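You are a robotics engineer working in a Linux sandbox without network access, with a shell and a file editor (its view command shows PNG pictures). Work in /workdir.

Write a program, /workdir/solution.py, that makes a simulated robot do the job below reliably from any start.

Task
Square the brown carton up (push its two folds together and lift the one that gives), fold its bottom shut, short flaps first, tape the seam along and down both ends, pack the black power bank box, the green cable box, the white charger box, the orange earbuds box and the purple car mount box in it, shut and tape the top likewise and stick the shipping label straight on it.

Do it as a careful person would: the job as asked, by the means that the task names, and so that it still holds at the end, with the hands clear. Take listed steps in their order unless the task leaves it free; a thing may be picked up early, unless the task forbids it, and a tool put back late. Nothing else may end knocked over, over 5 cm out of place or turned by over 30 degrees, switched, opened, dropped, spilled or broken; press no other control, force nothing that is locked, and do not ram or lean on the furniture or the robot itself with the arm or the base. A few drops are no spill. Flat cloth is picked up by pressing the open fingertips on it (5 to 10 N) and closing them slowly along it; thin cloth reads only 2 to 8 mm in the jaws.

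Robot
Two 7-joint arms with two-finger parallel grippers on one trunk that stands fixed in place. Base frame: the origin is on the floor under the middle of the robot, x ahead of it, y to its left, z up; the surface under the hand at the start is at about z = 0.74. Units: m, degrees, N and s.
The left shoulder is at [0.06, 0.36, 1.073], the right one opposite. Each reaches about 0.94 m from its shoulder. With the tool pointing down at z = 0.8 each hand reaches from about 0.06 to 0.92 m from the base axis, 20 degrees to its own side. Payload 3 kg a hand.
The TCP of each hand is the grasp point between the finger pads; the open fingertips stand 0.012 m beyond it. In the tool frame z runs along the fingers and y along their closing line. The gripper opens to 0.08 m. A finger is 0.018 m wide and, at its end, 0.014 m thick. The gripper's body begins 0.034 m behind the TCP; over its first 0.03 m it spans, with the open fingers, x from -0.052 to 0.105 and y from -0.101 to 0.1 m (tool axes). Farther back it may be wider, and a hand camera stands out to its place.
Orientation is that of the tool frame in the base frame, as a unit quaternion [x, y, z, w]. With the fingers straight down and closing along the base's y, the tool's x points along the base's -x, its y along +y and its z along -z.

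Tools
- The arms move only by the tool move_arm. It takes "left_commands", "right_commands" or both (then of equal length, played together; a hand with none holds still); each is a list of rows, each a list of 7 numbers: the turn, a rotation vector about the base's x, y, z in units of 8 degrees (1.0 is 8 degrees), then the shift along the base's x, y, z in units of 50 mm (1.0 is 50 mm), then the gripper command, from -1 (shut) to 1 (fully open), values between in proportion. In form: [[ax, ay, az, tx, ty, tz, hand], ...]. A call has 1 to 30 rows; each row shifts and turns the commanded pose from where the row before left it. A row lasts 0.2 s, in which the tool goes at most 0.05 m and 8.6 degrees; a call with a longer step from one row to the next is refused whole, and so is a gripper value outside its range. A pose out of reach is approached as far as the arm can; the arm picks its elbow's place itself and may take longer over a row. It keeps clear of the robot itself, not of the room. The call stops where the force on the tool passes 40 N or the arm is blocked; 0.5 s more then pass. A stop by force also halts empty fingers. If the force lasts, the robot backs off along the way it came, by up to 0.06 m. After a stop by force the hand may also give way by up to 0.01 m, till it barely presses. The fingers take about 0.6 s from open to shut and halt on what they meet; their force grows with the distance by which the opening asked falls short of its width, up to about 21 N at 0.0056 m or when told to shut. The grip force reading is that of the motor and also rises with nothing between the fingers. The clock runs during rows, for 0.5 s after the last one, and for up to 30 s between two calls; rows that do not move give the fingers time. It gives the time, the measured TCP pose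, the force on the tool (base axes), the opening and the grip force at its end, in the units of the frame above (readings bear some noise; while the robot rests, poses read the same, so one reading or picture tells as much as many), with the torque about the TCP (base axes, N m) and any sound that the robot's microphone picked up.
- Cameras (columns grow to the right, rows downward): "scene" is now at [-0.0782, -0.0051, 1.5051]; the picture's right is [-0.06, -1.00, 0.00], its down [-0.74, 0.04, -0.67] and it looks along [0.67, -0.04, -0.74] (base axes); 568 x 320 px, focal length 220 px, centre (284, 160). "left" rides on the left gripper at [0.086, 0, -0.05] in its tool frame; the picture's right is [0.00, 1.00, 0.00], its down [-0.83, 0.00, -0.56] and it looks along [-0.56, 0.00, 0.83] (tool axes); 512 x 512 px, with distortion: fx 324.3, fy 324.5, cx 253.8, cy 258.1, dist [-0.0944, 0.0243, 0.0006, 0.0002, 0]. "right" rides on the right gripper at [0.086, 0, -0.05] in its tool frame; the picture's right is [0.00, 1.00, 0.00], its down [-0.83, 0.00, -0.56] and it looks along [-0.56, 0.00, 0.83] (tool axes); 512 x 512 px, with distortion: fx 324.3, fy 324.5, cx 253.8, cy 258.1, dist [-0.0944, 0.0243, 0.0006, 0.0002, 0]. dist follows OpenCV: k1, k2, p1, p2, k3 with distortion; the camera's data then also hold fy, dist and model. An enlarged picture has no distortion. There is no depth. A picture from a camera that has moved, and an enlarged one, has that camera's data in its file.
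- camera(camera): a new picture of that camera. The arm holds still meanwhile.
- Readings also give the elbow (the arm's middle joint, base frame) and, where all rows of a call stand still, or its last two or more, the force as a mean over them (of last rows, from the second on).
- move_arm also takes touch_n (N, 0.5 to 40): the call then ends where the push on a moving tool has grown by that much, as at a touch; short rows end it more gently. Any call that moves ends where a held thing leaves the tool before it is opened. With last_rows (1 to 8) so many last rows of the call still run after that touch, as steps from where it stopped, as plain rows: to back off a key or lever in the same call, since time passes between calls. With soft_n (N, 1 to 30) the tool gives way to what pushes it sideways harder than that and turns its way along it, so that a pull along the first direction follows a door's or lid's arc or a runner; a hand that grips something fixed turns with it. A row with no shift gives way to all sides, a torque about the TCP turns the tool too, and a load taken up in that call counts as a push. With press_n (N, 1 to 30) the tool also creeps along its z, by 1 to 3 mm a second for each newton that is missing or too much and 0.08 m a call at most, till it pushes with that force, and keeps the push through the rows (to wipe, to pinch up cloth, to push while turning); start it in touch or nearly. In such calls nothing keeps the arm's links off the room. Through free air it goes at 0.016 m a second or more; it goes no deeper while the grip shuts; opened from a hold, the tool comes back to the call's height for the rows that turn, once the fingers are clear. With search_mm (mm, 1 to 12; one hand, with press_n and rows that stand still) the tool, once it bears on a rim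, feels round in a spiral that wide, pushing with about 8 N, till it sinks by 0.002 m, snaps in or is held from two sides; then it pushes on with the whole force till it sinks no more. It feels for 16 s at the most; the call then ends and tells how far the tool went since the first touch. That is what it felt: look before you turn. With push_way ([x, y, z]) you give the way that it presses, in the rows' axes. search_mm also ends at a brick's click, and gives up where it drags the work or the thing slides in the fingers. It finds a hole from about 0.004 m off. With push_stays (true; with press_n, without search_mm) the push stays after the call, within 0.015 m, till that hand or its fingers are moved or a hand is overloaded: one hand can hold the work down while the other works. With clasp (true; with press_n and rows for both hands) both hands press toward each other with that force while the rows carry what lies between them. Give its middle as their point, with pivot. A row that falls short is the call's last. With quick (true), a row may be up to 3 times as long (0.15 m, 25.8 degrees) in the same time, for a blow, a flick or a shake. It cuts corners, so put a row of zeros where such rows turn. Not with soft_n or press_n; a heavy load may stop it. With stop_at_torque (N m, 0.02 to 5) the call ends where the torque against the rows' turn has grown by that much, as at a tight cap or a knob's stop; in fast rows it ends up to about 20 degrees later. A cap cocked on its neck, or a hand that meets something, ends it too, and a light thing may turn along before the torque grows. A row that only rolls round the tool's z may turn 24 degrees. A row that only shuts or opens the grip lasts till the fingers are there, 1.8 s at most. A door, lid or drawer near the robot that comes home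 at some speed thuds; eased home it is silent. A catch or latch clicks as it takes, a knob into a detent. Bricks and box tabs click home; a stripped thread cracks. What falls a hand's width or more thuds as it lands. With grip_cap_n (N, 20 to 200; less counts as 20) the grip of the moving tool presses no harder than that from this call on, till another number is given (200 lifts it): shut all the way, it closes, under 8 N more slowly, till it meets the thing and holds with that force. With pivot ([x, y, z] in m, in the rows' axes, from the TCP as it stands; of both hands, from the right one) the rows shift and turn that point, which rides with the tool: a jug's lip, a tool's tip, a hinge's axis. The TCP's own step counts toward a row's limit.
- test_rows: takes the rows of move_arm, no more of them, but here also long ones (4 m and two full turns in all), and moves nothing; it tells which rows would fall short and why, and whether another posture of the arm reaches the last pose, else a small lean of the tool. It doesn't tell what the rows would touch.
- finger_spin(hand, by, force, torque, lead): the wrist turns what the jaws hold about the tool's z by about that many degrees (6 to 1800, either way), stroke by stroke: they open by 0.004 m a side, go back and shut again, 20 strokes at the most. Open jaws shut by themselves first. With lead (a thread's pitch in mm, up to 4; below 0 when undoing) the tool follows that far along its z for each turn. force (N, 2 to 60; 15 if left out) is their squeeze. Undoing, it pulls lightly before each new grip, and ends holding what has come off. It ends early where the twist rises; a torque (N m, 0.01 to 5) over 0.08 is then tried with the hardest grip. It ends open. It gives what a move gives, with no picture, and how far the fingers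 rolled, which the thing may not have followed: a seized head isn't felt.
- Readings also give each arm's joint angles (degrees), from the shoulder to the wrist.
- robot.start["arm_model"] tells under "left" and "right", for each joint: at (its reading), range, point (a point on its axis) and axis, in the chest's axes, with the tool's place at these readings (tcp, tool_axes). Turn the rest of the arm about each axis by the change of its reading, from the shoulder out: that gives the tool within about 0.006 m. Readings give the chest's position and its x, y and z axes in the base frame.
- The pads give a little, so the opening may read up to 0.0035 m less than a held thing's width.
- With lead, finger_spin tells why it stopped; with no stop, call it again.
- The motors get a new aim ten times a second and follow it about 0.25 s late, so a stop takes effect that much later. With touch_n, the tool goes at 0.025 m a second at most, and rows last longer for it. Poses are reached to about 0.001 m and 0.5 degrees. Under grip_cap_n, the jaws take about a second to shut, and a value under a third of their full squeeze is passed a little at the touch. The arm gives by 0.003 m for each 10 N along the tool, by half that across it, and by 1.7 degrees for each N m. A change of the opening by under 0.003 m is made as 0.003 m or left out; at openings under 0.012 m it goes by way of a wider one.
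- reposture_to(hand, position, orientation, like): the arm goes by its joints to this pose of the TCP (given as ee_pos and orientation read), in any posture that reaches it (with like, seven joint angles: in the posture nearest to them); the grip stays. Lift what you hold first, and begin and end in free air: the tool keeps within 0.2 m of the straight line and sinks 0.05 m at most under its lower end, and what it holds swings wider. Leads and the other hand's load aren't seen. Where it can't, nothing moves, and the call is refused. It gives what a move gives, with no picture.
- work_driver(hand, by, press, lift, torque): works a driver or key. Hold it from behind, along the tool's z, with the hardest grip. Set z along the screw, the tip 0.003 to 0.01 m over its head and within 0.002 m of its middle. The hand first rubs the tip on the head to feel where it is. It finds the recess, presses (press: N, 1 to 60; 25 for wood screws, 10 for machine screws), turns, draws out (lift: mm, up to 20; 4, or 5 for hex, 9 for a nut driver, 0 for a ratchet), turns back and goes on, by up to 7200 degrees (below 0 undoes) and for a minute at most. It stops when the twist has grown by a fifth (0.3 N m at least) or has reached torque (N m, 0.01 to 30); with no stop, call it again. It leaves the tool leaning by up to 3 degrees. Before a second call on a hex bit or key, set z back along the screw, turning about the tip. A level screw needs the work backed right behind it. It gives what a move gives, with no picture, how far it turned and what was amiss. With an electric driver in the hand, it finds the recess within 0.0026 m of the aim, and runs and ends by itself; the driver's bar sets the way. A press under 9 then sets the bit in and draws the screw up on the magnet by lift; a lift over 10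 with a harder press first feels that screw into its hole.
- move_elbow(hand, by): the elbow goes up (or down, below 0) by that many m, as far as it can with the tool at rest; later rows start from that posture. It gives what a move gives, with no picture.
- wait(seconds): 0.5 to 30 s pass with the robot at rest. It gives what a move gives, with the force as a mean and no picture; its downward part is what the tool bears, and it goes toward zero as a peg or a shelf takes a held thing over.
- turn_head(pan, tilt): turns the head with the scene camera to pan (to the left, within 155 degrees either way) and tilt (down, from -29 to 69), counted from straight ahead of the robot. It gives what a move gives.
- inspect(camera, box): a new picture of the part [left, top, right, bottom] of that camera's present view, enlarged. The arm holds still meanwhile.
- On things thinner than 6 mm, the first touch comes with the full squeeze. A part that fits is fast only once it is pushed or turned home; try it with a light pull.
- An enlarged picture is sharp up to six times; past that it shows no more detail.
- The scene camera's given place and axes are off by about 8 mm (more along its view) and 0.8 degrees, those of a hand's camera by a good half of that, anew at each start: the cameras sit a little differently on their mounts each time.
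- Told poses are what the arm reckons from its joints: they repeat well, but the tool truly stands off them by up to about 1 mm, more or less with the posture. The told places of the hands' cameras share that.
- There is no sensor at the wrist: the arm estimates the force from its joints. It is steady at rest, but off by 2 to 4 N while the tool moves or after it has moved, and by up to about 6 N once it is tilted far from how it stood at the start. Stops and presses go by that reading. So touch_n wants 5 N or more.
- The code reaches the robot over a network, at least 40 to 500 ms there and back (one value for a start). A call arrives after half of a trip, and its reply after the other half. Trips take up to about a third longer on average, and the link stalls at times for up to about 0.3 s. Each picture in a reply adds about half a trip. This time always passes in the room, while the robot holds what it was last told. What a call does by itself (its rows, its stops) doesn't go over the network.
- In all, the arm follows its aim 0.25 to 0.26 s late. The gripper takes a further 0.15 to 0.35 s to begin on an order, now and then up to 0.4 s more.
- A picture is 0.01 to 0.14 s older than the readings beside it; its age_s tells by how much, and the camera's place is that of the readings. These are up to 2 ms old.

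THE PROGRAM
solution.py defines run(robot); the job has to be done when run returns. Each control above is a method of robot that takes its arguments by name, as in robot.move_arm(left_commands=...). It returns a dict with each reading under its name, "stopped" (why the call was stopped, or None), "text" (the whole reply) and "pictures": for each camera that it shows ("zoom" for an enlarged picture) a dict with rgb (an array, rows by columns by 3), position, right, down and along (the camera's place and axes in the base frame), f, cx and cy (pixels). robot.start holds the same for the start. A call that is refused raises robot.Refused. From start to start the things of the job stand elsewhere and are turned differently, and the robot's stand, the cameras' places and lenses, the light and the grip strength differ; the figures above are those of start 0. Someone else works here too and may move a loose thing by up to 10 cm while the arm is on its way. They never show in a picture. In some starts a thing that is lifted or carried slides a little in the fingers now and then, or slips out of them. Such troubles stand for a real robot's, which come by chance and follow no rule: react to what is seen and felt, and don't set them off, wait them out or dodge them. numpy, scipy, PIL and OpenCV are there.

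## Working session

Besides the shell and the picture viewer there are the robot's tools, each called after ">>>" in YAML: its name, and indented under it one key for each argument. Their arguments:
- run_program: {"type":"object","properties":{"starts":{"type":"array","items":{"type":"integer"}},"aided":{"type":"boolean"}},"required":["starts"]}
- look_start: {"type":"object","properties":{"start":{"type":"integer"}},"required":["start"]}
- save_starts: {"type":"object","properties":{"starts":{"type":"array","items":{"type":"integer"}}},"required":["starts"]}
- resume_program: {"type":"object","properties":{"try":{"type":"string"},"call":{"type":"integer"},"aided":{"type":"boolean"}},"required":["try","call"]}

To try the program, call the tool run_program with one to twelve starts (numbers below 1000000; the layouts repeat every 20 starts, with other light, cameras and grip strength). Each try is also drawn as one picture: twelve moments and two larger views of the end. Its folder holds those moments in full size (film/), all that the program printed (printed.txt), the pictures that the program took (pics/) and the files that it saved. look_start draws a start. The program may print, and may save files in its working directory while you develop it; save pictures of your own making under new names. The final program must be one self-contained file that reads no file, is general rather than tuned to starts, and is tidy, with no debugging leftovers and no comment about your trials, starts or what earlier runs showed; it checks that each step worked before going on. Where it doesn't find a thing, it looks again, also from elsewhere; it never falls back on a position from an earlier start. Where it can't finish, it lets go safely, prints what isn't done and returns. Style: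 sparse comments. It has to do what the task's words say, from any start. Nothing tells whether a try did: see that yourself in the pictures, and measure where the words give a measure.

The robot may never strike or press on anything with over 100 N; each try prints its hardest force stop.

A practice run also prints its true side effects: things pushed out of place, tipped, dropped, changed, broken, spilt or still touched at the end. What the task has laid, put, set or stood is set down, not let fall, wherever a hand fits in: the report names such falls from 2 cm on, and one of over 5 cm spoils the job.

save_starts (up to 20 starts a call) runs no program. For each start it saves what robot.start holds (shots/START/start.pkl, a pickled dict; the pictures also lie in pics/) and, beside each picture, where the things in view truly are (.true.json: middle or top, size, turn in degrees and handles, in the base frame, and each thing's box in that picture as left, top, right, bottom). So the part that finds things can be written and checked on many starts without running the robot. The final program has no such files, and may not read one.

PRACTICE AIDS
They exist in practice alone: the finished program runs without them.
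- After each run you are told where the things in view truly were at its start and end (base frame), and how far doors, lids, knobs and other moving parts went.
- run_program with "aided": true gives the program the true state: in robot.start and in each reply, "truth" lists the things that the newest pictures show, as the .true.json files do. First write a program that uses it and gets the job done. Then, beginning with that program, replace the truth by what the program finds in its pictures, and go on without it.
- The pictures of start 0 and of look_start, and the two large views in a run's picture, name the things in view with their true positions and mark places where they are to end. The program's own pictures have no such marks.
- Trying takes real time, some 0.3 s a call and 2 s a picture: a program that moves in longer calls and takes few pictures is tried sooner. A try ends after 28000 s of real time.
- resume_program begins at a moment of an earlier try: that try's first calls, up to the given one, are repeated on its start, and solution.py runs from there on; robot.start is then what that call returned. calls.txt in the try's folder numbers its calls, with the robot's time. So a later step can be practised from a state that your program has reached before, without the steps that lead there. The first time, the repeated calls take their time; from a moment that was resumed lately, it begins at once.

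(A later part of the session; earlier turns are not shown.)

```bash
cd /workdir; sed -n 1,380p dev/p2_vision.py
```

```text
from p1_core import *

TABLE = 0.74
END, SIDE, HINGE, TOP = 0.1138, 0.0787, 0.077, 0.0025
ROLLER = np.array([0.1415, -0.0505, 0])
BOXES = {'black power bank box': (0.056, 0.1, 0.028), 'green cable box': (0.042, 0.1, 0.024),
         'white charger box': (0.052, 0.07, 0.034), 'orange earbuds box': (0.052, 0.052, 0.03),
         'purple car mount box': (0.05, 0.062, 0.034)}
CAMERAS = (*HANDS, 'scene')
# log green, log red over green, log blue over green; and their spreads
COLOURS = {'black': ((4.2, 0.02, 0), (0.6, 0.1, 0.1)), 'green': ((4.9, -0.6, -0.36), (0.7, 0.3, 0.2)),
           'white': ((5.5, 0.02, -0.02), (0.25, 0.07, 0.07)), 'orange': ((4.9, 0.52, -0.95), (0.7, 0.18, 0.3)),
           'purple': ((4.6, 0.38, 0.3), (0.7, 0.2, 0.16)), 'red': ((4.4, 0.8, -0.06), (0.7, 0.25, 0.12)),
           'brown': ((4.9, 0.23, -0.3), (0.4, 0.08, 0.09)), 'blue': ((5.1, -0.08, 0.06), (0.4, 0.06, 0.06))}


class View:
    """A picture with its camera's place; fix is the shift and turn by which the camera sits off its mount."""

    def __init__(self, camera, picture, fix=np.zeros(6), screens=()):
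        self.camera, self.rgb, self.screens = camera, picture['rgb'], list(screens)
        self.size = np.array(self.rgb.shape[1::-1])
        self.f = np.array([picture['f'], picture.get('fy') or picture['f']])
        self.centre = np.array([picture['cx'], picture['cy']]) - 0.5
        self.dist = np.zeros(5) if picture.get('dist') is None else np.array(picture['dist'], float)
        self.told = pose(picture['position'], np.column_stack([picture[k] for k in ('right', 'down', 'along')]))
        self.log = cv2.GaussianBlur(np.log(self.rgb.astype(np.float32) + 12), (0, 0), 0.7)
        self.mend(fix)

    def mend(self, fix):
        self.pose = self.told @ pose(fix[:3], Rotation.from_rotvec(fix[3:]).as_matrix())
        self.origin = self.pose[:3, 3]

    def pixels(self, points):
        """Where points show; those far out of the picture get a place outside it."""
        x, y, z = np.moveaxis((points - self.origin) @ self.pose[:3, :3], -1, 0)
        x, y = np.clip([x, y] / np.maximum(z, 1e-4), -1.7, 1.7)
        (k1, k2, p1, p2, _), r = self.dist, x * x + y * y
        s = 1 + r * (k1 + r * k2)
        return np.stack([x * s + 2 * p1 * x * y + p2 * (r + 2 * x * x), y * s + 2 * p2 * x * y + p1 * (r + 2 * y * y)], -1) * self.f + self.centre

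    def rays(self, pixels):
        xy = cv2.undistortPoints(((pixels - self.centre) / self.f)[:, None], np.eye(3), self.dist)[:, 0]
        return unit(np.c_[xy, np.ones(len(xy))])

    def shows(self, pixels, margin=2):
        return ((pixels > margin) & (pixels < self.size - 1 - margin)).all(-1)

    def sample(self, pixels):
        """Log colours at pixels (rows, columns, 2); not a number outside the picture."""
        return cv2.remap(self.log, pixels.astype(np.float32), None, cv2.INTER_LINEAR, borderValue=(np.nan,) * 3)


def calibrate(views):
    """How each camera sits off its mount: rays to features that two views share have to meet."""
    def features(view):
        found, looks = sift.detectAndCompute(cv2.cvtColor(view.rgb, cv2.COLOR_RGB2GRAY), None)
        if len(found) < 8:
            return np.zeros((2, 3)), np.zeros((2, 128))
        return view.rays(np.array([k.pt for k in found])), np.sqrt(looks / looks.sum(1, keepdims=True))

    def meet(a, ra, b, rb):
        n, d = np.cross(ra, rb), b - a
        s = np.sum(n * n, 1) + 1e-12
        ta, tb = (np.sum(np.cross(d, r) * n, 1) / s for r in (rb, ra))
        return np.sum(d * n, 1) / np.sqrt(s) / (np.hypot(ta, tb) + 1e-9), ta, tb

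    def placed(poses, index, rays):
        return poses[index, :3, 3], np.einsum('nij,nj->ni', poses[index, :3, :3], rays)

    def misses(x):
        for view in views:
            view.mend(x.reshape(3, 6)[CAMERAS.index(view.camera)])
        poses = np.array([view.pose for view in views])
        return meet(*placed(poses, first, ra), *placed(poses, second, rb))[0]

    sift, pairs = cv2.SIFT_create(1200, contrastThreshold=0.015, enable_precise_upscale=True), []
    seen = [features(view) for view in views]
    for i, j in combinations(range(len(views)), 2):
        A, B, alike = views[i].told, views[j].told, seen[i][1] @ seen[j][1].T
        best, top = alike.argmax(1), np.partition(alike, -2)[:, -2:]
        ok = (alike.argmax(0)[best] == np.arange(len(best))) & (1 - top[:, 1] < 0.7 * (1 - top[:, 0]))
        ra, rb = seen[i][0][ok], seen[j][0][best[ok]]
        miss, ta, tb = meet(A[:3, 3], ra @ A[:3, :3].T, B[:3, 3], rb @ B[:3, :3].T)
        ok = (abs(miss) < 0.03) & (np.minimum(ta, tb) > 0.17) & (ta < 2)
        if apart(A, B)[0] > 0.04 and ok.sum() >= 6:
            pairs += [(i, j, a, b, min(1, 5 / np.sqrt(ok.sum()))) for a, b in zip(ra[ok], rb[ok])]
    if len(pairs) < 200:
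        raise Stuck('the cameras share too little to be calibrated')
    first, second, ra, rb, weight = map(np.array, zip(*pairs))
    x, spread = np.zeros(18), np.repeat([0.003, 0.005, 0.003, 0.005, 0.006, 0.009], 3)
    for scale in (0.01, 0.004, 0.002, 0.0015):
        def costs(x):
            e = misses(x) / scale
            return np.r_[weight * np.sign(e) * np.sqrt(np.log1p(e * e)), x / spread]
        x = least_squares(costs, x, x_scale=spread, max_nfev=8).x
    misses(x)
    return dict(zip(CAMERAS, x.reshape(3, 6)))


# ---- models: lists of prisms, each a pose and a shape (corners counterclockwise, half the height)

def prism(T, corners, z, x=0, y=0):
    return T @ pose([x, y, sum(z) / 2]), (corners, (z[1] - z[0]) / 2)


def block(T, x, y, z):
    a, b = (x[1] - x[0]) / 2, (y[1] - y[0]) / 2
    return prism(T, ((a, b), (-a, b), (-a, -b), (a, -b)), z, sum(x) / 2, sum(y) / 2)


def disc(T, x, y, radius, z):
    angles = np.linspace(0, 360, 16 if radius > 0.02 else 8, endpoint=False)
    return prism(T, tuple(zip(radius * cosd(angles), radius * sind(angles))), z, x, y)


@lru_cache(maxsize=500)
def outline(shape):
    """A prism's edges in short pieces, and the normals and offsets of its faces."""
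    corners, h = np.array(shape[0]), shape[1]
    after = np.roll(corners, -1, 0)
    lines = [((*p, z), (*q, z)) for p, q in zip(corners, after) for z in {h, -h}]
    lines += [((*p, -h), (*p, h)) for p in corners if len(corners) == 4]
    pieces = []
    for p, q in np.array(lines):
        if norm(q - p) > 0.007:
            marks = np.linspace(p, q, int(norm(q - p) / 0.025) + 2)
            pieces += zip(marks, marks[1:])
    normals = np.cross(unit(np.c_[after - corners, np.zeros(len(corners))]), Z)
    return np.array(pieces), np.vstack([normals, Z, -Z]), np.r_[np.sum(normals[:, :2] * corners, 1), h, h]


def pieces_of(solids):
    return np.concatenate([at(T, outline(shape)[0]) for T, shape in solids])


def hidden(origin, points, solids):
    covered, reach = np.zeros(len(points), bool), norm(points - origin, axis=1)
    for T, shape in solids:
        _, normals, offsets = outline(shape)
        normals = normals @ T[:3, :3].T
        rate = unit(origin - points) @ normals.T
        t = (offsets - (points - T[:3, 3]) @ normals.T) / np.where(rate == 0, 1e-9, rate)
        enter, leave = np.where(rate < 0, t, 0).max(1), np.where(rate < 0, np.inf, t).min(1)
        covered |= np.minimum(leave, reach) - np.maximum(enter, 0) > 0.001
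    return covered


def clearance(points, solids):
    return min((at(inv(T), points) @ outline(shape)[1].T - outline(shape)[2]).max(-1).min() for T, shape in solids)


def panel(T, length, inset, upper, lower):
    """A wall of the carton with its flaps; T is at its upper rim, with x outward."""
    thick, wide = (-0.0018, 0.0018), (0.0025 - length / 2, length / 2 - 0.0025)
    return [block(T, thick, (-length / 2, length / 2), (inset - 0.101, -inset)),
            block(T @ pose(-inset * Z, turn(Y, -upper)), thick, wide, (0, 0.0755)),
            block(T @ pose((inset - 0.101) * Z, turn(Y, lower)), thick, wide, (-0.0755, 0))]


def carton_model(K, shear, flaps, lower):
    """The flaps are the left, right, near and far one; lower is the fold of those underneath."""
    across = 0.0767 * np.array([-sind(shear), cosd(shear), 0])
    walls = ((across, 90, 0.2215, 0), (-across, -90, 0.2215, 0),
             (-0.1115 * X, 180 + shear, 0.151, 0.004), (0.1115 * X, shear, 0.151, 0.004))
    return [solid for (p, yaw, length, inset), flap in zip(walls, flaps)
            for solid in panel(K @ flat(*p, yaw), length, inset, flap, lower)]


def blank_model(C, opened=0):
    """The flat carton; once it has been worked on, it stays open by some degrees."""
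    rise = 0.0745 * np.array([0, -cosd(opened), sind(opened)])
    walls = ((0, 0.0018, 0), (-0.1115, 0.0042, 1), (0, 0.0108, 2), (0.1105, 0.008, 1))
    return [solid for y, z, k in walls for solid in panel(C @ pose([0.0505, y, z] + k * rise, turn(X, -opened * (k == 1)) @ turn(Y, 90)),
                                                          *((0.149, 0.004) if k == 1 else (0.2215, 0)), 0, 0)]


def gun_model(G):
    return [block(G, (-0.1525, -0.0235), (-0.027, -0.006), (-0.015, 0.015)), disc(G, 0.036, 0.0095, 0.0535, (-0.023, 0.025)),
            disc(G, 0.036, 0.0095, 0.037, (0.025, 0.0255)), disc(G, *ROLLER[:2], 0.012, (-0.025, 0.026))]


def fallen_gun_model(G):
    """The gun with the side plate that it usually lies on."""
    return gun_model(G) + [prism(G, ((-0.037, -0.032), (0.147, -0.052), (0.072, 0.0245), (-0.037, 0.0245)), (-0.0275, -0.0255))]


def slab(T, size):
    """A block whose top has its middle at T."""
    return block(T, (-size[1] / 2, size[1] / 2), (-size[0] / 2, size[0] / 2), (-size[2], 0))


def box_model(B, size):
    """A box, and the patterned band at the near end of its top."""
    return [slab(B, size), slab(B @ pose(-0.43 * size[1] * X), (size[0], 0.14 * size[1], 0))]


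def label_model(L, bend):
    """The outline of a label that hangs from its near end."""
    def across(T):
        return block(T, (0, 1e-5), (-0.038, 0.038), (0, 0))

    T = L @ pose(-0.057 * X)
    lines = [across(T)]
    for share in (0, 0.2, 0.41, 0.2, 0.13, 0.06):
        T = T @ pose(R=turn(Y, bend * share))
        lines += [block(T, (0, 0.019), (y, y + 1e-5), (0, 0)) for y in (-0.038, 0.038)]
        T = T @ pose(0.019 * X)
    return lines + [across(T)]


def hand_model(T, gap):
    fingers = [block(T @ pose(s * gap / 2 * Y, turn(Z, 90 - 90 * s)), (-0.011, 0.011), (0, wide), z)
               for s in SIDES for wide, z in ((0.017, (-0.012, 0.013)), (0.028, (-0.04, -0.012)))]
    return fingers + [block(T, (-0.033, 0.028), (-0.103, 0.103), (-0.11, -0.034)), disc(T, 0, 0, 0.055, (-0.3, -0.11))]


def arm_model(arm, joints, T, gap):
    points = arm.chain(joints)[1]
    return hand_model(T, gap) + [disc(pose(p, aim(q - p, [0.3, 0.5, 0.8])), 0, 0, 0.075, (-0.05, round(norm(q - p), 2) + 0.05))
                                 for p, q in ((points[1], points[3]), (points[3], points[5]))]


def moved(T, p):
    return T @ flat(p[0], p[1], 0, p[2])


# ---- fitting

def edges_near(views, model, p, spans, reach):
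    """For each piece of edge in sight: the picture's contrast across it, and the pixels it shifts with each parameter."""
    solids = model(p)
    ends = pieces_of(solids)
    middles = np.array([ends.mean(1)] + [pieces_of(model(p + 0.01 * step)).mean(1) for step in np.diag(spans)])
    found = []
    for view in views:
        pixels = view.pixels(ends)
        along = pixels[:, 1] - pixels[:, 0]
        ok = view.shows(pixels).all(1) & (norm(along, axis=1) > 3.5)
        ok[ok] = ~hidden(view.origin, middles[0, ok], solids + view.screens)
        if ok.any():
            normals, shifts = unit(along[ok]) @ [[0, 1], [-1, 0]], view.pixels(middles[:, ok])
            spots = view.pixels(np.linspace(*ends[ok].swapaxes(0, 1), 8, axis=1)[:, 1:-1])
            found.append((view, spots, normals, 100 * np.einsum('kni,ni->nk', shifts[1:] - shifts[0], normals)))
    if not found:
        return np.zeros((0, 3)), np.zeros((0, len(p)))
    slopes = np.concatenate([f[3] for f in found])
    radius = int(min(70, 5 + reach * np.percentile(norm(slopes, axis=1), 90)))
    steps, contrast = np.arange(-radius - 1, radius + 2), []
    for view, spots, normals, _ in found:
        line = spots[:, :, None] + normals[:, None, None] * steps[:, None]
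        colours = view.sample(line.reshape(len(line), -1, 2)).reshape(*line.shape[:3], 3).mean(1)
        contrast.append(np.nan_to_num(norm(colours[:, 2:] - colours[:, :-2], axis=-1)))
    return np.concatenate(contrast), slopes


def fit(views, model, guess, spans, reaches=(1, 0.35, 0, 0)):
    """Moves a model's edges onto those in the views, within spans of the guess. Gives also the share that met one."""
    guess, spans = np.array(guess, float), np.array(spans, float)
    u, n, share = np.zeros(len(guess)), len(guess), 0
    for reach in reaches:
        contrast, slopes = edges_near(views, model, guess + u * spans, spans, reach)
        if len(slopes) < 4:
            return guess, 0
        rows, t = np.arange(len(slopes)), np.arange(contrast.shape[1]) - contrast.shape[1] // 2
        before, after = np.roll(contrast, 1, 1), np.roll(contrast, -1, 1)
        peaks = contrast ** 2 / (contrast ** 2 + 0.1 ** 2) * ((contrast >= before) & (contrast > after))
        peaks[:, [0, -1]] = 0
        step = np.zeros(n)
        if reach:
            # try a grid of poses, then each joint of the model by itself
            ramp = t / (2.5 + 0.3 * reach * norm(slopes, axis=1))[:, None]
            near = np.maximum(np.maximum.accumulate(peaks + ramp, 1) - ramp, np.maximum.accumulate((peaks - ramp)[:, ::-1], 1)[:, ::-1] + ramp)
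            grid = np.array(list(product(np.linspace(-1, 1, 9), repeat=min(n, 3)))) @ np.eye(n)[:3]
            for moves in [grid] + [np.outer(np.linspace(-1, 1, 17), axis) for axis in np.eye(n)[3:]] + [0.25 * grid]:
                tries = step + reach * moves
                index = np.clip(np.rint(tries @ slopes.T).astype(int) - t[0], 0, len(t) - 1)
                step = tries[np.argmax(np.maximum(near[rows, index], 0).sum(1) - 0.5 * np.sum((u + tries) ** 2, 1))]
        else:
            exact = t + 0.5 * (after - before) / np.maximum(2 * contrast - before - after, 1e-6)
            for width in (3, 2, 1.5):
                pull = peaks * np.exp(-0.5 * ((exact - (slopes @ step)[:, None]) / width) ** 2)
                weight, goal = pull.max(1), exact[rows, pull.argmax(1)]
                step = np.linalg.solve(slopes.T * weight @ slopes + 4 * np.eye(n), slopes.T @ (weight * goal) - 4 * u)
            share = weight.mean()
        u += step
    return guess + u * spans, share


def search(views, model, guess, spans, rings=1, merit=lambda solids: 0):
    """The best fit from a grid of guesses over the first two parameters, and its score."""
    def scored(start, *reaches):
        p, share = fit(views, model, start, spans, *reaches)
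        return p, share + merit(model(p))

    grid = np.array(list(product(range(-rings, rings + 1), repeat=2))) @ np.diag(spans)[:2] * 1.25
    return scored(max((scored(guess + offset) for offset in grid), key=lambda f: f[1])[0], (0.35, 0, 0))


def standing_out(views, solid):
    """How well a block's outline parts one even ground from other colours inside it."""
    (T, (base, height)), scores = solid, []
    for view in views:
        rims = []
        for margin in (0.005, -0.004):
            corners = view.pixels(at(T, np.array(list(product(SIDES, repeat=3))) * [*np.add(base[0], margin), height]))
            hull = cv2.convexHull(corners.astype(np.float32))[:, 0]
            spots = np.concatenate([np.linspace(p, q, int(norm(q - p) / 3) + 1) for p, q in zip(hull, np.roll(hull, 1, 0))])
            rims.append(tones(view.sample(spots[None])[0]))
        if not np.isnan(rims[0]).any() and not hidden(view.origin, T[None, :3, 3], view.screens)[0]:
            outer, inner = (np.exp(-0.5 * np.sum(((rim - np.median(rims[0], 0)) / [0.35, 0.06, 0.06]) ** 2, 1)) for rim in rims)
            scores.append(outer.mean() - inner.mean())
    return np.mean(scores) if scores else 0


class Plan:
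    """A part of the table as seen from above, for things of one height: the median of all views."""
    CELL = 0.0025

    def __init__(self, views, z, xs, ys):
        self.z, self.corner, layers = z, np.array([xs[0], ys[0]]), []
        coarse = [int(np.ptp(r) / self.CELL / 4) + 1 for r in (xs, ys)]
        grid = np.dstack(np.meshgrid(*[np.arange(n) * 4 + 1.5 for n in coarse])) * self.CELL + self.corner
        points = np.dstack([grid, np.full(grid.shape[:2], z)])
        for view in views:
            pixels = view.pixels(points).astype(np.float32)
            pixels[hidden(view.origin, points.reshape(-1, 3), view.screens).reshape(grid.shape[:2])] = np.nan
            layers.append(view.sample(np.nan_to_num(cv2.resize(pixels, None, fx=4, fy=4), nan=-9)))
        layers = np.sort(layers, 0)
        count = np.sum(~np.isnan(layers), 0)[None]
        self.log = sum(np.take_along_axis(layers, k // 2, 0)[0] for k in (count - 1, count)) / 2

    @staticmethod
    def edges(image, axis, along):
        """How plain an edge is that lies across that axis, over a stretch of along."""
        rise = np.nan_to_num(np.roll(image, 1, axis) - np.roll(image, -1, axis))[..., :3]
        rise = cv2.transform(cv2.blur(rise, np.minimum(along, 9)) ** 2, np.ones((1, 3)))
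        return cv2.blur(cv2.dilate(rise / (rise + 0.1 ** 2), None), along)

    def front(self):
        """The x of the plainest edge that runs from side to side."""
        rise = norm(np.nan_to_num(self.log[:, 4:] - self.log[:, :-4]), axis=-1)
        return self.corner[0] + self.CELL * (2 + np.argmax(np.percentile(rise, 35, axis=0)))

    def find(self, size, yaws, colour, keep=3):
        """The likeliest poses of a rectangle, by its edges and its colour."""
        (w, l), whole, found = np.rint(np.array(size[:2]) / self.CELL).astype(int), np.array(self.log.shape[1::-1]), []
        image = np.dstack([self.log, np.nan_to_num(likeness(self.log, colour))])
        for yaw in yaws:
            R = turn(Z, yaw)[:2, :2]
            box = np.ceil(abs(R.T) @ whole).astype(int)
            M = np.c_[R, whole / 2 - R @ box / 2]
            turned = cv2.warpAffine(image, M, box, flags=cv2.INTER_LINEAR | cv2.WARP_INVERSE_MAP, borderValue=(np.nan,) * 3 + (0,))
            inside, around = (cv2.boxFilter(turned[..., 3], -1, (l + k, w + k), normalize=False) for k in (0, 8))
            score = 4 * (inside / (l * w) - (around - inside) / (8 * (l + w + 8)))
            for axis, along, half in ((1, (1, w), l // 2), (0, (l, 1), w // 2)):
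                side = self.edges(turned, axis, along)
                score += np.roll(side, half, axis) + np.roll(side, -half, axis)
            for _ in range(keep):
                _, best, _, spot = cv2.minMaxLoc(score)
                found.append((best, flat(*(M @ [*spot, 1] * self.CELL + self.corner), self.z, yaw)))
                cv2.circle(score, spot, 6, 0, -1)
        kept = []
        for _, T in sorted(found, key=lambda f: -f[0]):
            if len(kept) < keep and not any(close(T, other, 0.015, 20) for other in kept):
                kept.append(T)
        return kept


def tones(log):
    r, g, b = np.moveaxis(log, -1, 0)
    return np.stack([g, r - g, b - g], -1)


def likeness(log, colour):
    """How near log colours are to a colour, from 0 to 1."""
    middle, spread = np.array(COLOURS[colour], np.float32)
    return np.exp(-0.5 * np.sum(((tones(log) - middle) / spread) ** 2, -1))
```

```bash
cd /workdir; sed -n 380,680p dev/p2_vision.py
```

```text
def colour_share(views, points, colour):
    """The share of points that show a colour, in the view that shows the most."""
    return max(np.mean((likeness(view.sample(view.pixels(points[None]))[0], colour) > 0.2) & ~hidden(view.origin, points, view.screens))
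               for view in views)


def across_seam(view, K, x, z):
    """The colours on a line that crosses the seam's at x, z."""
    middle = np.array([x, 0, z])
    if hidden(view.origin, at(K, [middle]), view.screens + [slab(K, (2 * SIDE, 2 * END - 0.004, 0.1))])[0]:
        return np.zeros((51, 3))
    points = middle + np.linspace(-0.004, 0.004, 7)[:, None, None] * (X if z > 0 else Z) + np.linspace(-0.05, 0.05, 51)[:, None] * Y
    return view.sample(view.pixels(at(K, points))).mean(0)


def tape_edges(row):
    """The contrast of two edges a tape's width apart."""
    step = np.nan_to_num(norm(row[4:] + row[3:-1] - row[1:-3] - row[:-4], axis=1)) / 2
    return max(np.minimum(step[:-k], step[k:]).max() for k in (23, 24, 25))


class Thing:
    """Something on the table: a coloured rectangle at some height gives guesses, its model the exact place."""
    SPANS = (0.012, 0.008, 4)

    def __init__(self, name, colour, size, z, least, model=None, offsets=(pose(),), yaws=range(-42, 43, 3)):
        self.name, self.colour, self.size, self.z, self.least = name, colour, size, z, least
        self.model, self.offsets, self.yaws = model or (lambda T: [slab(T, size)]), offsets, yaws
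        self.place = self.home = None

    def near(self, views, T, rings=1, **options):
        p, score = search(views, lambda p: self.model(moved(T, p)), np.zeros(3), self.SPANS, rings, **options)
        return moved(T, p), score

    def within(self, views, xs, ys, rings=0):
        guesses = Plan(views, self.z, xs, ys).find(self.size, self.yaws, self.colour)
        return max((self.near(views, T @ offset, rings) for T in guesses for offset in self.offsets), key=lambda f: f[1])

    def take(self, place, score):
        if score < self.least:
            raise Stuck(f'the {self.name} is not in sight')
        self.place = place
        return place

    def register(self, views, xs, ys):
        self.home = self.take(*self.within(views, xs, ys))
        return self.home


class Box(Thing):
    def __init__(self, name, size, mat, banded=True):
        super().__init__(name, name.split()[0], size, mat.z + size[2], 0.85, partial(box_model, size=size) if banded else None,
                         (pose(), flat(0, 0, 0, 180))[:1 + banded], range(-90, 90, 6))
        self.mat = mat

    def tipped(self):
        w, l, h = self.size
        return [Box(self.name, size, self.mat, False) for size in {(h, l, w), (h, w, l)}]

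    def on_mat(self, T):
        return (abs(at(inv(self.mat.place), T[:3, 3])[:2]) < np.divide(self.mat.size[1::-1], 2)).all()

    def near(self, views, T, rings=1):
        T = flat(*T[:2, 3], (self.mat.z if self.on_mat(T) else TABLE) + self.size[2], yaw_of(T))
        return super().near(views, T, rings, merit=lambda solids: standing_out(views, solids[0]))

    def within(self, views, xs, ys, rings=1):
        return super().within(views, xs, ys, rings)


class Blank(Thing):
    def __init__(self):
        super().__init__('flat carton', 'brown', (0.37, 0.253), TABLE + 0.009, 0.37, blank_model, [pose([0, 0.075, -0.009])])

    def near(self, views, T, rings=1):
        fits = [search(views, lambda p: blank_model(moved(T, p), opened), np.zeros(3), self.SPANS, rings) for opened in (0, 3, 5.5, 8)]
        p, score = max(fits, key=lambda f: f[1])
        return moved(T, p), score


class Gun(Thing):
    # roll, pitch and height of the handle: lying properly, upside down, on its roller, and rocked back or forth on its roll
    RESTS = ((0, 0, 0.029), (180, 0, 0.026), (90, 7, 0.018), (-90, 21, 0.033), (-90, -50, 0.165), (-90, -25, 0.13), (-90, 0, 0.08))

    def __init__(self):
        super().__init__('tape gun', 'red', (0.025, 0.13), TABLE, 0.55, gun_model, yaws=range(-90, 90, 5))

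    @staticmethod
    def roll(T):
        return 90 * round(np.arctan2(T[2, 1], T[2, 2]) / np.radians(90))

    def near(self, views, T, rings=1):
        def placed(p):
            return pose(T[:3, 3] + p[[0, 1, 3]], turn(Z, p[2]) @ turn(X, p[4]) @ turn(Y, p[5]) @ T[:3, :3])

        def merit(solids):
            handle, hub = at(solids[0][0], np.outer(np.linspace(-0.055, 0.045, 12), X)), solids[1][0][None, :3, 3]
            unseen = all(hidden(view.origin, hub, view.screens)[0] or not view.shows(view.pixels(hub))[0] for view in views)
            return 0.3 * min(0, colour_share(views, handle, 'red') - 0.5) - 0.15 * unseen

        if T[2, 2] > 0.999:
            return super().near(views, T, rings, merit=merit)
        p, score = search(views, lambda p: fallen_gun_model(placed(p)), np.zeros(6), (0.018, 0.018, 7, 0.004, 4, 8), rings, merit)
        return placed(p), score - 0.08

    def within(self, views, xs, ys, rings=0):
        best = None, -1
        for roll, pitch, height in self.RESTS:
            if best[1] < 0.7:
                guesses = Plan(views, TABLE + height + 0.016, xs, ys).find((0.025, 0.13 * cosd(pitch)), self.yaws, self.colour)
                rest = pose(-0.016 * Z, turn(Y, -pitch) @ turn(X, roll)) @ pose([0.088, 0.0165, 0])
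                best = max(best, *(self.near(views, T @ flat(0, 0, 0, yaw) @ rest, rings) for T in guesses for yaw in (0, 180)), key=lambda f: f[1])
        return best


class Eyes(Rig):
    """Knows where things are. K is the carton's frame: at the middle of its upper rim, x along the seam."""
    # x, y, z, yaw and pitch of the left hand; the right one mirrors them
    LOOKOUTS = ((0.38, 0.45, 1.15, 0, 0), (0.58, 0.33, 1.07, 170, 15), (0.55, 0.3, 1.05, 90, 25),
                (0.5, 0.3, 1.05, 45, -15), (0.52, 0.3, 1.05, 0, 25), (0.38, 0.2, 1.15, 0, 0))

    def __init__(self, robot):
        super().__init__(robot)
        self.head, self.fix = View('scene', robot.start['pictures']['scene']), dict.fromkeys(CAMERAS, np.zeros(6))
        self.mat = Thing('mat', 'blue', (0.23, 0.33, 0.008), TABLE + 0.008, 0.5)
        self.blank, self.gun = Blank(), Gun()
        self.label = Thing('label', 'white', (0.076, 0.114, 0), TABLE + 0.0755, 0.6)
        self.boxes = [Box(name, size, self.mat) for name, size in BOXES.items()]

    def look(self, *hands, centre=None, half=0.17):
        """Views from those hands, and from the head round a centre."""
        pictures = [(h, self.call('camera', camera=h)['pictures'][h]) for h in hands]
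        if centre is not None:
            reach = half * self.head.f / norm(centre - self.head.origin) * self.head.size / self.head.size[1]
            middle = np.clip(self.head.pixels(np.array(centre)), 20, self.head.size - 20)
            box = np.clip([middle - reach, middle + reach], 0, self.head.size).astype(int).ravel().tolist()
            pictures.append(('scene', self.call('inspect', camera='scene', box=box)['pictures']['zoom']))
        arms = [s for h in HANDS for s in arm_model(self.arms[h], self.joints(h), self.tcp(h), self.gap(h))]
        return [View(camera, picture, self.fix[camera], arms) for camera, picture in pictures]

    def tour(self, hands, lookouts, up=0):
        views = []
        for x, y, z, yaw, pitch in lookouts:
            self.go(**{h: pose([x, s * y, z + up], turn(Z, -s * yaw) @ turn(Y, pitch) @ DOWN) for h, s in zip(HANDS, SIDES) if h in hands})
            views += self.look(*hands)
        return views

    def survey(self):
        views = []
        for up in (0, 0.06):
            views += self.tour(HANDS, self.LOOKOUTS[:1], up)
            for centre in ([0.6, 0.25, 0.76], [0.6, -0.25, 0.76], [0.85, 0.05, 0.85]):
                views += self.look(centre=centre, half=0.2 + up)
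            views += self.tour(HANDS, self.LOOKOUTS[1:], up)
            try:
                return self.take_stock(views)
            except Stuck:
                if up:
                    raise

    def take_stock(self, views):
        self.fix = calibrate(views)
        M = self.mat.register(views, (0.2, 1), (0, 0.75))
        x, y = M[:2, 3]
        self.edge = Plan(views, TABLE, (max(x - 0.33, 0.25), x - 0.14), (-0.45, 0.5)).front() - 0.002
        xs = self.edge - 0.08, self.edge + 0.45
        self.bound = at(M, [self.edge + 0.12 - x, -self.mat.size[0] / 2, 0])[1]
        self.lane = np.clip(0, self.bound - 0.27, self.bound - 0.21)
        self.blank.register(views, xs, (y - 0.7, y - 0.03))
        self.gun.register(views, xs, (-0.75, y - 0.3))
        self.label.register(views, xs, (-0.8, self.gun.home[1, 3] + 0.05))
        for box in self.boxes:
            box.register(views, (x - 0.22, x + 0.22), (y - 0.17, y + 0.17))

    def see(self, thing, *hands, half=None):
        """Looks for a thing where it was; if it is not plainly there, round about."""
        x, y, z = thing.place[:3, 3]
        views = self.look(*hands, centre=half and [x, y, z], half=half)
        found = thing.near(views, thing.place)
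        if found[1] < 1.2 * thing.least or not close(found[0], thing.place, 0.01, 6):
            views += self.look(centre=[x, y, z], half=0.25)
            reach = 0.13 + max(thing.size)
            found = max(thing.near(views, found[0]), thing.within(views, (x - reach, x + reach), (y - reach, y + reach)), key=lambda f: f[1])
        return thing.take(*found)

    def scan(self, h, centre):
        """Views from several places over a hand's side of the table, and the ranges of x and y that they cover."""
        self.one(h, raised(self.cmd[h], 1.0))
        views = self.tour([h], self.LOOKOUTS[:1]) + self.look(centre=centre, half=0.3) + self.tour([h], self.LOOKOUTS[2:5], 0.03)
        return views, (self.edge - 0.08, self.edge + 0.5), (-0.3, 0.75) if h == 'left' else (-0.8, 0.3)

    def find(self, thing, h):
        with suppress(Stuck):
            return self.see(thing, h, half=0.17)
        return thing.take(*thing.within(*self.scan(h, thing.place[:3, 3])))

    def is_still_there(self, thing, h):
        T, views = thing.place, self.look(h, centre=thing.place[:3, 3])
        p, share = fit(views, lambda p: thing.model(moved(T, p)), np.zeros(3), (0.008, 0.006, 4))
        return share > 0.48 and close(moved(T, p), T, 0.007, 6)

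    def see_tube(self, T):
        """The opened carton lies on a short wall and leans; T is its middle once it is pushed upright."""
        def model(p):
            R = turn(X, p[3]) @ np.column_stack([Z, Y, -X])
            return carton_model(moved(T, p) @ pose([-0.0505, -0.007 - 0.1115 * sind(p[3]), 0.1115 * (cosd(p[3]) - 1)], R), p[3], [0] * 4, 0)

        views = self.look(*HANDS, centre=T[:3, 3])
        for rings in (1, 4):
            p, share = search(views, model, np.array([0, 0, 0, -18]), (0.015, 0.015, 4, 10), rings)
            if share > 0.48:
                return moved(T, p)
        raise Stuck('the carton has not opened to a tube')

    def see_carton(self, *expected, hands=HANDS):
        """Finds the carton; its flaps may stand anywhere between as they were and as expected."""
        def model(p):
            return carton_model(moved(K, p), p[3], p[4:], 0 if K[2, 3] > TABLE + 0.14 else 90)

        K, spans, expected = self.K, (0.02, 0.02, 6, 3, 12, 12, 12, 12), np.r_[expected, self.flaps[len(expected):]]
        others = [(4 + k, angle) for k, (a, b) in enumerate(zip(self.flaps, expected))
                  for angle in np.linspace(a, b, int(abs(a - b) / 22) + 1, endpoint=False)]
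        views, fits = self.look(*hands, centre=K[:3, 3]), []
        for rings in (1, 4):
            p, share = search(views, model, np.r_[0, 0, 0, 0, expected], spans, rings)
            for k, angle in others:
                if abs(angle - p[k]) > 12:
                    other, better = fit(views, model, np.where(np.arange(8) == k, angle, p), np.r_[np.divide(spans[:4], 8), spans[4:]], (1, 0))
                    if better > share + 0.02:
                        p, share = other, better
            fits.append((p, share))
            if rings > 1 or share > 0.53 and norm(p[:2]) < 0.025:
                break
            views += self.look(centre=K[:3, 3], half=0.25)
        p, share = max(fits, key=lambda f: f[1] - 0.05 * (norm(f[0][:2]) > 0.025))
        if share < 0.43:
            raise Stuck('the carton is not in sight')
        self.K, self.flaps = moved(K, p), list(p[4:])
        return views

    def in_hand(self, droop=None):
        """The TCP in the gun's frame."""
        return pose(self.held, turn(Y, -(self.droop if droop is None else droop)) @ DOWN)

    def see_held_gun(self, sideways=0.005):
        def model(p):
            return gun_model(T @ inv(pose([p[1], p[4] - 0.0165, p[2]], turn(Z, -p[3]) @ turn(Y, -p[0]) @ DOWN)))

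        T, (u, _, w) = self.tcp('right'), self.held
        views = self.look('right', centre=(T @ inv(self.in_hand()))[:3, 3], half=0.22)
        fits = [fit(views, model, [droop, u + du, w, 0, 0], (8, 0.008, sideways, 0.7, 0.002))
                for droop in (self.droop, -15, 0, 12, 24) for du in (0, -0.01)]
        p, share = max(fits, key=lambda f: f[1])
        if share < 0.45 or not self.holds('right', 0.022):
            raise Stuck('the tape gun does not sit in the hand')
        self.held, self.droop = np.array([p[1], -0.0165, p[2]]), p[0]

    def sees_inside(self, box):
        """Whether the carton's mouth shows enough of a box's colour."""
        views = self.see_carton(hands=['left'])
        x, y = np.meshgrid(np.arange(-0.1, 0.1, 0.0025), np.arange(-0.06, 0.07, 0.0025))
        points = at(self.K, np.dstack([x, y, np.full_like(x, -0.05)]))
        areas = [np.sum(likeness(view.sample(view.pixels(points)), box.colour) > 0.3) * 0.0025 ** 2 for view in views]
        return max(areas) > 0.18 * box.size[0] * box.size[1]

    def see_tape(self):
        """Whether the flaps stay shut, and whether tape shows at each of some spots along the seam and down the ends."""
        self.flaps[:2] = 50, 50
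        views = self.see_carton(90, 90)
        along = [(x, 0.003) for x in np.linspace(-0.105, 0.105, 22)]
        rows = [across_seam(views[2], self.K, *spot) for spot in along[2:-2]]
        if any(row[20:31].mean() < min(row[:6].mean(), row[-6:].mean()) - 0.45 for row in rows):
            self.flaps[:2] = np.minimum(self.flaps[:2], 55)
            return False, [False]
        self.flaps = [90] * 4
        self.go(self.K @ pose([0.095, 0.12, 0.08], aim(-Z, X + 0.7 * Y)), over=self.K[2, 3] + 0.16)
        views += self.look('left')
        self.park('left')
        return True, [max(tape_edges(across_seam(view, self.K, *spot)) for view in views) > 0.075
                      for spot in [*along, *product((-END, END), (-0.015, -0.033)), (-END, -0.047)]]

    def see_held_label(self, S):
        """How the label hangs off the place S that it is meant for."""
        def model(p):
            return label_model(S @ flat(p[0], p[1], p[4], p[2]) @ pose(R=turn(X, p[5])), p[3])

        views = self.look('left', centre=S[:3, 3], half=0.12)
        p, share = max((search(views, model, np.array([0, 0, yaw, 21, 0.044, -16.5]), (0.005, 0.005, 5, 4, 0.002, 2))
                        for yaw in (0, -10, 10)), key=lambda f: f[1])
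        if share < 0.55:
            raise Stuck('the label is not in the hand')
        return flat(p[0], p[1], 0, p[2]) if share > 0.78 else pose()

    def see_stuck_label(self, S):
        T, share = self.label.near(self.look('left', centre=S[:3, 3], half=0.12), S)
        if share < 0.55 or not close(T, S, 0.02, 8):
            raise Stuck('the label does not lie straight on the carton')
```

```bash
cd /workdir; cat dev/p4_dev.py; cat dev/p5_drill.py; cat dev/build.py
```

```text
# ---- practice only: logging
import pickle, sys, time, traceback


def traced(name):
    def method(self, *a, **k):
        self.log('=====', name, getattr(a[0], 'name', '') if a else '', f'#{self.calls}', time.strftime('%H:%M:%S'))
        if name in ('square_up', 'shut_bottom', 'seal', 'flip', 'pack', 'shut_top', 'stick_label'):
            self.save(f'{self.calls}')
        self.stage = name
        try:
            return getattr(super(Logged, self), name)(*a, **k)
        except Exception as e:
            if not hasattr(e, 'told'):
                e.told = True
                self.log('   !!', name, repr(e)[:200], '' if isinstance(e, Stuck) else traceback.format_exc()[-900:])
            raise
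    return method


class Logged(Job):
    def __init__(self, robot):
        self.calls, self.truth, self.stage, self.pics = 0, {}, '', []
        self.file = open('log.txt', 'a')
        self.note(robot.start)
        super().__init__(robot)

    def log(self, *a):
        print(*a, file=self.file, flush=True)

    def note(self, r):
        for t in r.get('truth') or []:
            self.truth[t['name']] = dict(t, call=self.calls)

    def save(self, name):
        d = {k: v for k, v in self.__dict__.items() if k not in ('robot', 'arms', 'file', 'mat', 'blank', 'gun', 'label', 'boxes', 'head', 'pics', 'now', 'box')}
        pickle.dump((d, [t.place for t in (self.mat, self.blank, self.gun, self.label, *self.boxes)]), open(f'ck_{name}.pkl', 'wb'))

    def call(self, name, **kw):
        try:
            r = super().call(name, **kw)
        except Stuck as e:
            self.log('   !!', e)
            raise
        self.calls += 1
        self.note(r)
        if name in ('camera', 'inspect'):
            self.pics.append(dict(list(r['pictures'].values())[0], cam=kw['camera']))
        if name == 'reposture_to':
            self.log(f'#{self.calls} repose', kw['hand'], np.round(kw['like']).astype(int).tolist(), np.round(self.joints(kw['hand'])).astype(int).tolist(), r['stopped'])
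        extra = {k: str(v)[:150] for k, v in r.items() if not k.startswith(('left_', 'right_', 'chest', 'head', 'left joints', 'right joints', 'stopped in', 'stops so'))
                 and k not in ('time', 'text', 'pictures', 'truth', 'heard', 'camera', 'zoom') and v}
        if extra:
            self.log('   extra', extra)
        if r.get('heard') and not set(r['heard'].replace(',', ' ').split()) <= {'rip', 'snap'}:
            self.log(f"   !! #{self.calls} heard {r['heard']}")
        return r

    def move(self, left=None, right=None, **kw):
        ways = {h: w[-1] if isinstance(w, list) else w for h, w in zip(HANDS, (left, right)) if w is not None}
        for h in kw.get('grip') or {}:
            ways.setdefault(h, self.cmd[h])
        idle, failed = dict(self.idle), True
        try:
            super().move(left, right, **kw)
            failed = False
        finally:
            f = sys._getframe(1)
            while f.f_code.co_name in ('pairs', 'one', 'go', 'grip', 'track', 'move'):
                f = f.f_back
            o = f"#{self.calls} t{self.now['time']:.0f} {f.f_code.co_name}:{f.f_lineno}"
            for h, goal in ways.items():
                T = self.tcp(h)
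                e = np.round((T - goal)[:3, 3] * 1000).astype(int)
                F = np.array(self.now[h + '_contact_force']) - idle[h]
                o += f" | {h[0]} {np.round(T[:3, 3], 3).tolist()} e{e.tolist()} {apart(T, goal)[1]:.0f}d F{np.round(F, 1).tolist()} g{self.gap(h) * 1000:.1f}"
                if 'grip_cap_n' in kw:
                    o += f" N{self.now[h + '_grasp_force']}"
                if kw.get('free') or failed:
                    o += ' q' + str(np.round(self.joints(h)).astype(int).tolist())
            if self.stage == 'open_blank' and self.true('brown carton left wall', 2):
                o += f" tube {self.true('brown carton left wall', 2).get('now')}"
            self.log(o.replace(', ', ','), self.heard.strip())

    def track(self, *marks, **kw):
        heard = super().track(*marks, **kw)
        self.log(f"      mark {np.round(self.mark, 4).tolist()} M{self.now['right_moment'][1]} tw{self.twist():.1f} {heard}")
        return heard

    def look(self, *hands, **kw):
        first, self.pics = self.calls, []
        views = super().look(*hands, **kw)
        f = sys._getframe(1)
        pickle.dump(dict(tag=f.f_code.co_name, stage=self.stage, pics=self.pics, truth={n: t for n, t in self.truth.items() if t['call'] > first},
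                         tcp={h: self.tcp(h) for h in HANDS}, joints={h: self.joints(h) for h in HANDS}, gap={h: self.gap(h) for h in HANDS},
                         fix=self.fix, guess=getattr(self, 'K', None), flaps=list(getattr(self, 'flaps', [])), held=getattr(self, 'held', None),
                         droop=getattr(self, 'droop', None), places={t.name: t.place for t in (self.mat, self.blank, self.gun, self.label, *self.boxes)}),
                    open(f'rec_{first:03d}_{f.f_code.co_name}.pkl', 'wb'))
        return views

    def true(self, name, since=8):
        t = self.truth.get({'flat carton': 'brown carton', 'tape gun': 'red tape gun', 'label': 'shipping label', 'mat': 'picking mat'}.get(name, name))
        return t if t and t['call'] > self.calls - since else None

    def tell(self, thing, since=8):
        t, T = self.true(thing.name, since), thing.place
        if T is None:
            return f'{thing.name} none'
        o = f'{thing.name.split()[0]} {np.round(T[:2, 3], 3).tolist()} {yaw_of(T):.0f} s{getattr(thing, "score", 0):.2f}'
        if t:
            o += f" err {np.round((T[:2, 3] - t['centre'][:2]) * 1000).astype(int).tolist()} {(yaw_of(T) - t['yaw'] + 45) % 90 - 45:.1f} t{t['tilt']}"
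        return o.replace(', ', ',')

    def take_stock(self, views):
        try:
            super().take_stock(views)
        finally:
            for t in (self.mat, self.blank, self.gun, self.label, *self.boxes):
                self.log('   stock', self.tell(t, 99))
            self.log('   stock', getattr(self, 'edge', None), getattr(self, 'bound', None))

    def see(self, thing, *hands, **kw):
        old = thing.place
        try:
            return super().see(thing, *hands, **kw)
        finally:
            self.log('   saw', self.tell(thing), '' if close(old, thing.place, 0.015, 8) else '!! moved %.3f %.0f' % apart(old, thing.place))

    def is_still_there(self, thing, h):
        ok = super().is_still_there(thing, h)
        self.log('   still', self.tell(thing), '' if ok else '!! no')
        return ok

    def see_tube(self, T):
        found = super().see_tube(T)
        self.log('   tube', np.round((found - T)[:2, 3], 4), round(yaw_of(found) - yaw_of(T), 1))
        return found

    def see_carton(self, *a, **k):
        old, first = self.K, self.calls
        views = super().see_carton(*a, **k)
        o = f'   carton {np.round(self.K[:2, 3], 3).tolist()} {yaw_of(self.K):.1f} flaps {np.round(self.flaps).astype(int).tolist()} looks {len(views)}'
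        seen = {n: t for n, t in self.truth.items() if t['call'] > first}
        if 'brown carton inside' in seen:
            t = seen['brown carton inside']
            D = inv(flat(*t['top'][:2], 0, (t['yaw'] + 90) % 180 - 90)) @ self.K
            o += f' err {np.round(D[:2, 3] * 1000).astype(int).tolist()} {yaw_of(D):.1f}'
        flaps = [None] * 4
        for n, f in seen.items():
            if n.endswith('flap') and ('bottom' in n) == (self.K[2, 3] > 0.88):
                c = at(inv(self.K), f.get('centre', f.get('top')))
                flaps[(0 if c[1] > 0 else 1) if 'back' in n or 'front' in n else (2 if c[0] < 0 else 3)] = round(f['now'])
        self.log((o + (f' true {flaps}' if seen else '')).replace(', ', ','), '' if close(old, self.K, 0.02, 6) else '!! moved %.3f %.0f' % apart(old, self.K))
        return views

    def see_held_gun(self, *a):
        super().see_held_gun(*a)
        o, t = f'   held {np.round(self.held * 1000, 1).tolist()} {self.droop:.1f}', self.true('tape gun', 3)
        if t:
            T, c, h = self.tcp('right'), np.array(t['centre']), np.array(t['handles'][0])
            v = T[:3, 1]
            u = unit(c - h - 0.0164 * v)
            for _ in range(3):
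                v = unit(v - u * (u @ v))
                u = unit(c - h - 0.0164 * v)
            v = unit(v - u * (u @ v))
            g = inv(pose(c, np.column_stack([u, v, np.cross(u, v)]))) @ T
            o += f' true {np.round(g[:3, 3] * 1000, 1).tolist()} {np.degrees(np.arcsin(g[0, 2])):.1f}'
        self.log(o)

    def sees_inside(self, box):
        ok, t = super().sees_inside(box), self.true(box.name)
        self.log('   inside', box.colour, '' if ok else '!! no',
                 (np.round(at(inv(self.K), t['centre']) + 0.095 * Z, 3).tolist(), round(t['yaw'] - yaw_of(self.K)), t['tilt']) if t else '')
        return ok

    def see_tape(self):
        shut, spots = super().see_tape()
        self.log('   tape', shut, ''.join('.x'[int(k)] for k in spots), '' if all(spots) else '!!')
        return shut, spots

    def see_held_label(self, S):
        off, t = super().see_held_label(S), self.true('label')
        self.log('   label off', np.round(off[:2, 3], 3), round(yaw_of(off), 1), (np.round(at(inv(S), t['centre']), 3), round(t['yaw'] + 90 - yaw_of(S), 1)) if t else '')
        return off

    def find(self, thing, h):
        try:
            return super().find(thing, h)
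        finally:
            if thing is self.gun:
                t = self.true('tape gun')
                self.log('   gun', np.round(thing.place[:3, 3], 3).tolist(), round(yaw_of(thing.place)), 'roll', Gun.roll(thing.place), round(getattr(thing, 'score', 0), 2),
                         t and (t['centre'], t['handles'], t['tilt']))


for _name in ('sort_out regrip right_gun fetch_back start_over survey square_up open_blank shut_bottom fold_shorts fold_longs seal take_gun tape_far_end make_room tape_near_end stow_gun '
              'flip splay pack shut_top unsplay take_label stick_label let_go step_back').split():
    setattr(Logged, _name, traced(_name))
_take = Thing.take


def _scored(self, place, score):
    self.score = score
    return _take(self, place, score)


Thing.take, Job = _scored, Logged


# ---- practice only: made-up mishaps
class Drill(Logged):
    def __init__(self, robot):
        self.armed = None
        super().__init__(robot)
        self.rng = np.random.default_rng(int(self.head.rgb.astype(int).sum()))
        self.slips = {c: int(self.rng.integers(3, 34)) for c in self.rng.permutation(['black', 'green', 'white', 'orange', 'purple'])[:3]}
        self.bend = self.rng.random() < 0.5

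    def call(self, name, **kw):
        h = self.armed and self.armed[0]
        if name == 'move_arm' and h and [k for k in kw if 'commands' in k] == [h + '_commands'] and 'touch_n' not in kw \
                and self.opening[h] == 0 and 0.015 < self.gap(h) and np.abs(np.array(kw[h + '_commands'])[:, :6]).max() > 0:
            rows, k = kw[h + '_commands'], self.armed[1]
            self.armed[1] -= len(rows)
            if k < len(rows):
                self.armed, loose = None, (self.gap(h) + 0.007) / 0.04 - 1
                super().call(name, **{h + '_commands': rows[:k] + [r[:6] + [loose] for r in rows[k:k + 3]]})
                super().call(name, **{h + '_commands': [[0.0] * 6 + [loose]] * 3})
                reply = super().call(name, **{h + '_commands': [[0.0] * 6 + [-1]] * 4})
                self.log('   !! DRILL slip', h, np.round(self.tcp(h)[:3, 3], 3), self.gap(h))
                return dict(reply, stopped='drill')
        return super().call(name, **kw)

    def pack(self, box):
        self.armed = ['left', self.slips[box.colour]] if box.colour in self.slips else None
        try:
            super().pack(box)
        except Stuck as e:
            self.log('   !! DRILL gave up', e)
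            self.let_go()
        self.armed = None

    def shut_top(self):
        if self.bend and self.flaps[0] > -45:
            most = int(self.rng.integers(90, 125))

            def tip(s, a, up=0):
                a = a if s > 0 else min(a, 68)
                y = 0.068 + 0.062 * sind(a) - 0.002 * cosd(a) + 0.009 * np.clip((a - 70) / 30, 0, 1.6)
                return self.K @ pose([0, s * y, 0.062 * cosd(a) + 0.002 * sind(a) + up], aim(-Z, s * Y)) @ TIP
            self.go(*[tip(s, 20, 0.06) for s in SIDES], over=0.98, grip=dict(left=0.06, right=0.06))
            self.pairs(tip, *[(a,) for a in range(20, most, 10)], speed=0.05, rest=5)
            self.pairs(tip, (60, 0.01), (30, 0.07), speed=0.1, free=True)
            self.park(*HANDS)
            self.log('   !! DRILL bent')
            self.see_carton()
        super().shut_top()

    def gun_drill(self):
        self.log('===== gun_drill')
        self.fetch_back()
        for kind in ('take', self.rng.choice(['take', 'back'])):
            self.armed = ['right', int(self.rng.integers(4, 45))] if kind == 'take' else None
            with suppress(Stuck):
                persist(self.take_gun, self.start_over, 3)
            self.armed = None
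            if kind == 'back' and self.holds('right', 0.022):
                self.move(right=raised(self.cmd['right'], self.K[2, 3] + 0.2))
                self.move(right=self.local(self.rolling(-0.05, 0.07, -35), -0.12 * Y))
                self.armed = ['right', int(self.rng.integers(0, 16))]
            self.stow_gun()
            self.armed = None
            self.log('   !! drill end', kind, self.tell(self.gun, 12), np.round(apart(self.gun.place, self.gun.home), 3))
        self.withdraw('left')
        self.see_carton()

    def steps(self):
        steps = super().steps()
        return steps[:4] + [('drill', self.gun_drill)] + steps[4:-1]


Job = Drill
import sys
parts=[open(f'/workdir/dev/{p}.py').read() for p in ('p1_core','p2_vision','p3_job')]
strip=lambda s:s.split('\n',2)[2]
p2,p3=strip(parts[1]),strip(parts[2])
c2,r2=p2.split('\n\n\n',1); c3,r3=p3.split('\n\n\n',1)
head,r1=parts[0].split('\n\n\n',1)
s=head+'\n\n'+c2+'\n'+c3+'\n\n\n'+r1+'\n\n'+r2+'\n\n'+r3
if 'dev' in sys.argv: s+=open('/workdir/dev/p4_dev.py').read()
if 'drill' in sys.argv: s+=open('/workdir/dev/p5_drill.py').read()
open('/workdir/solution.py','w').write(s); compile(s,'s','exec'); print(len(s.split('\n')),'lines')
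```

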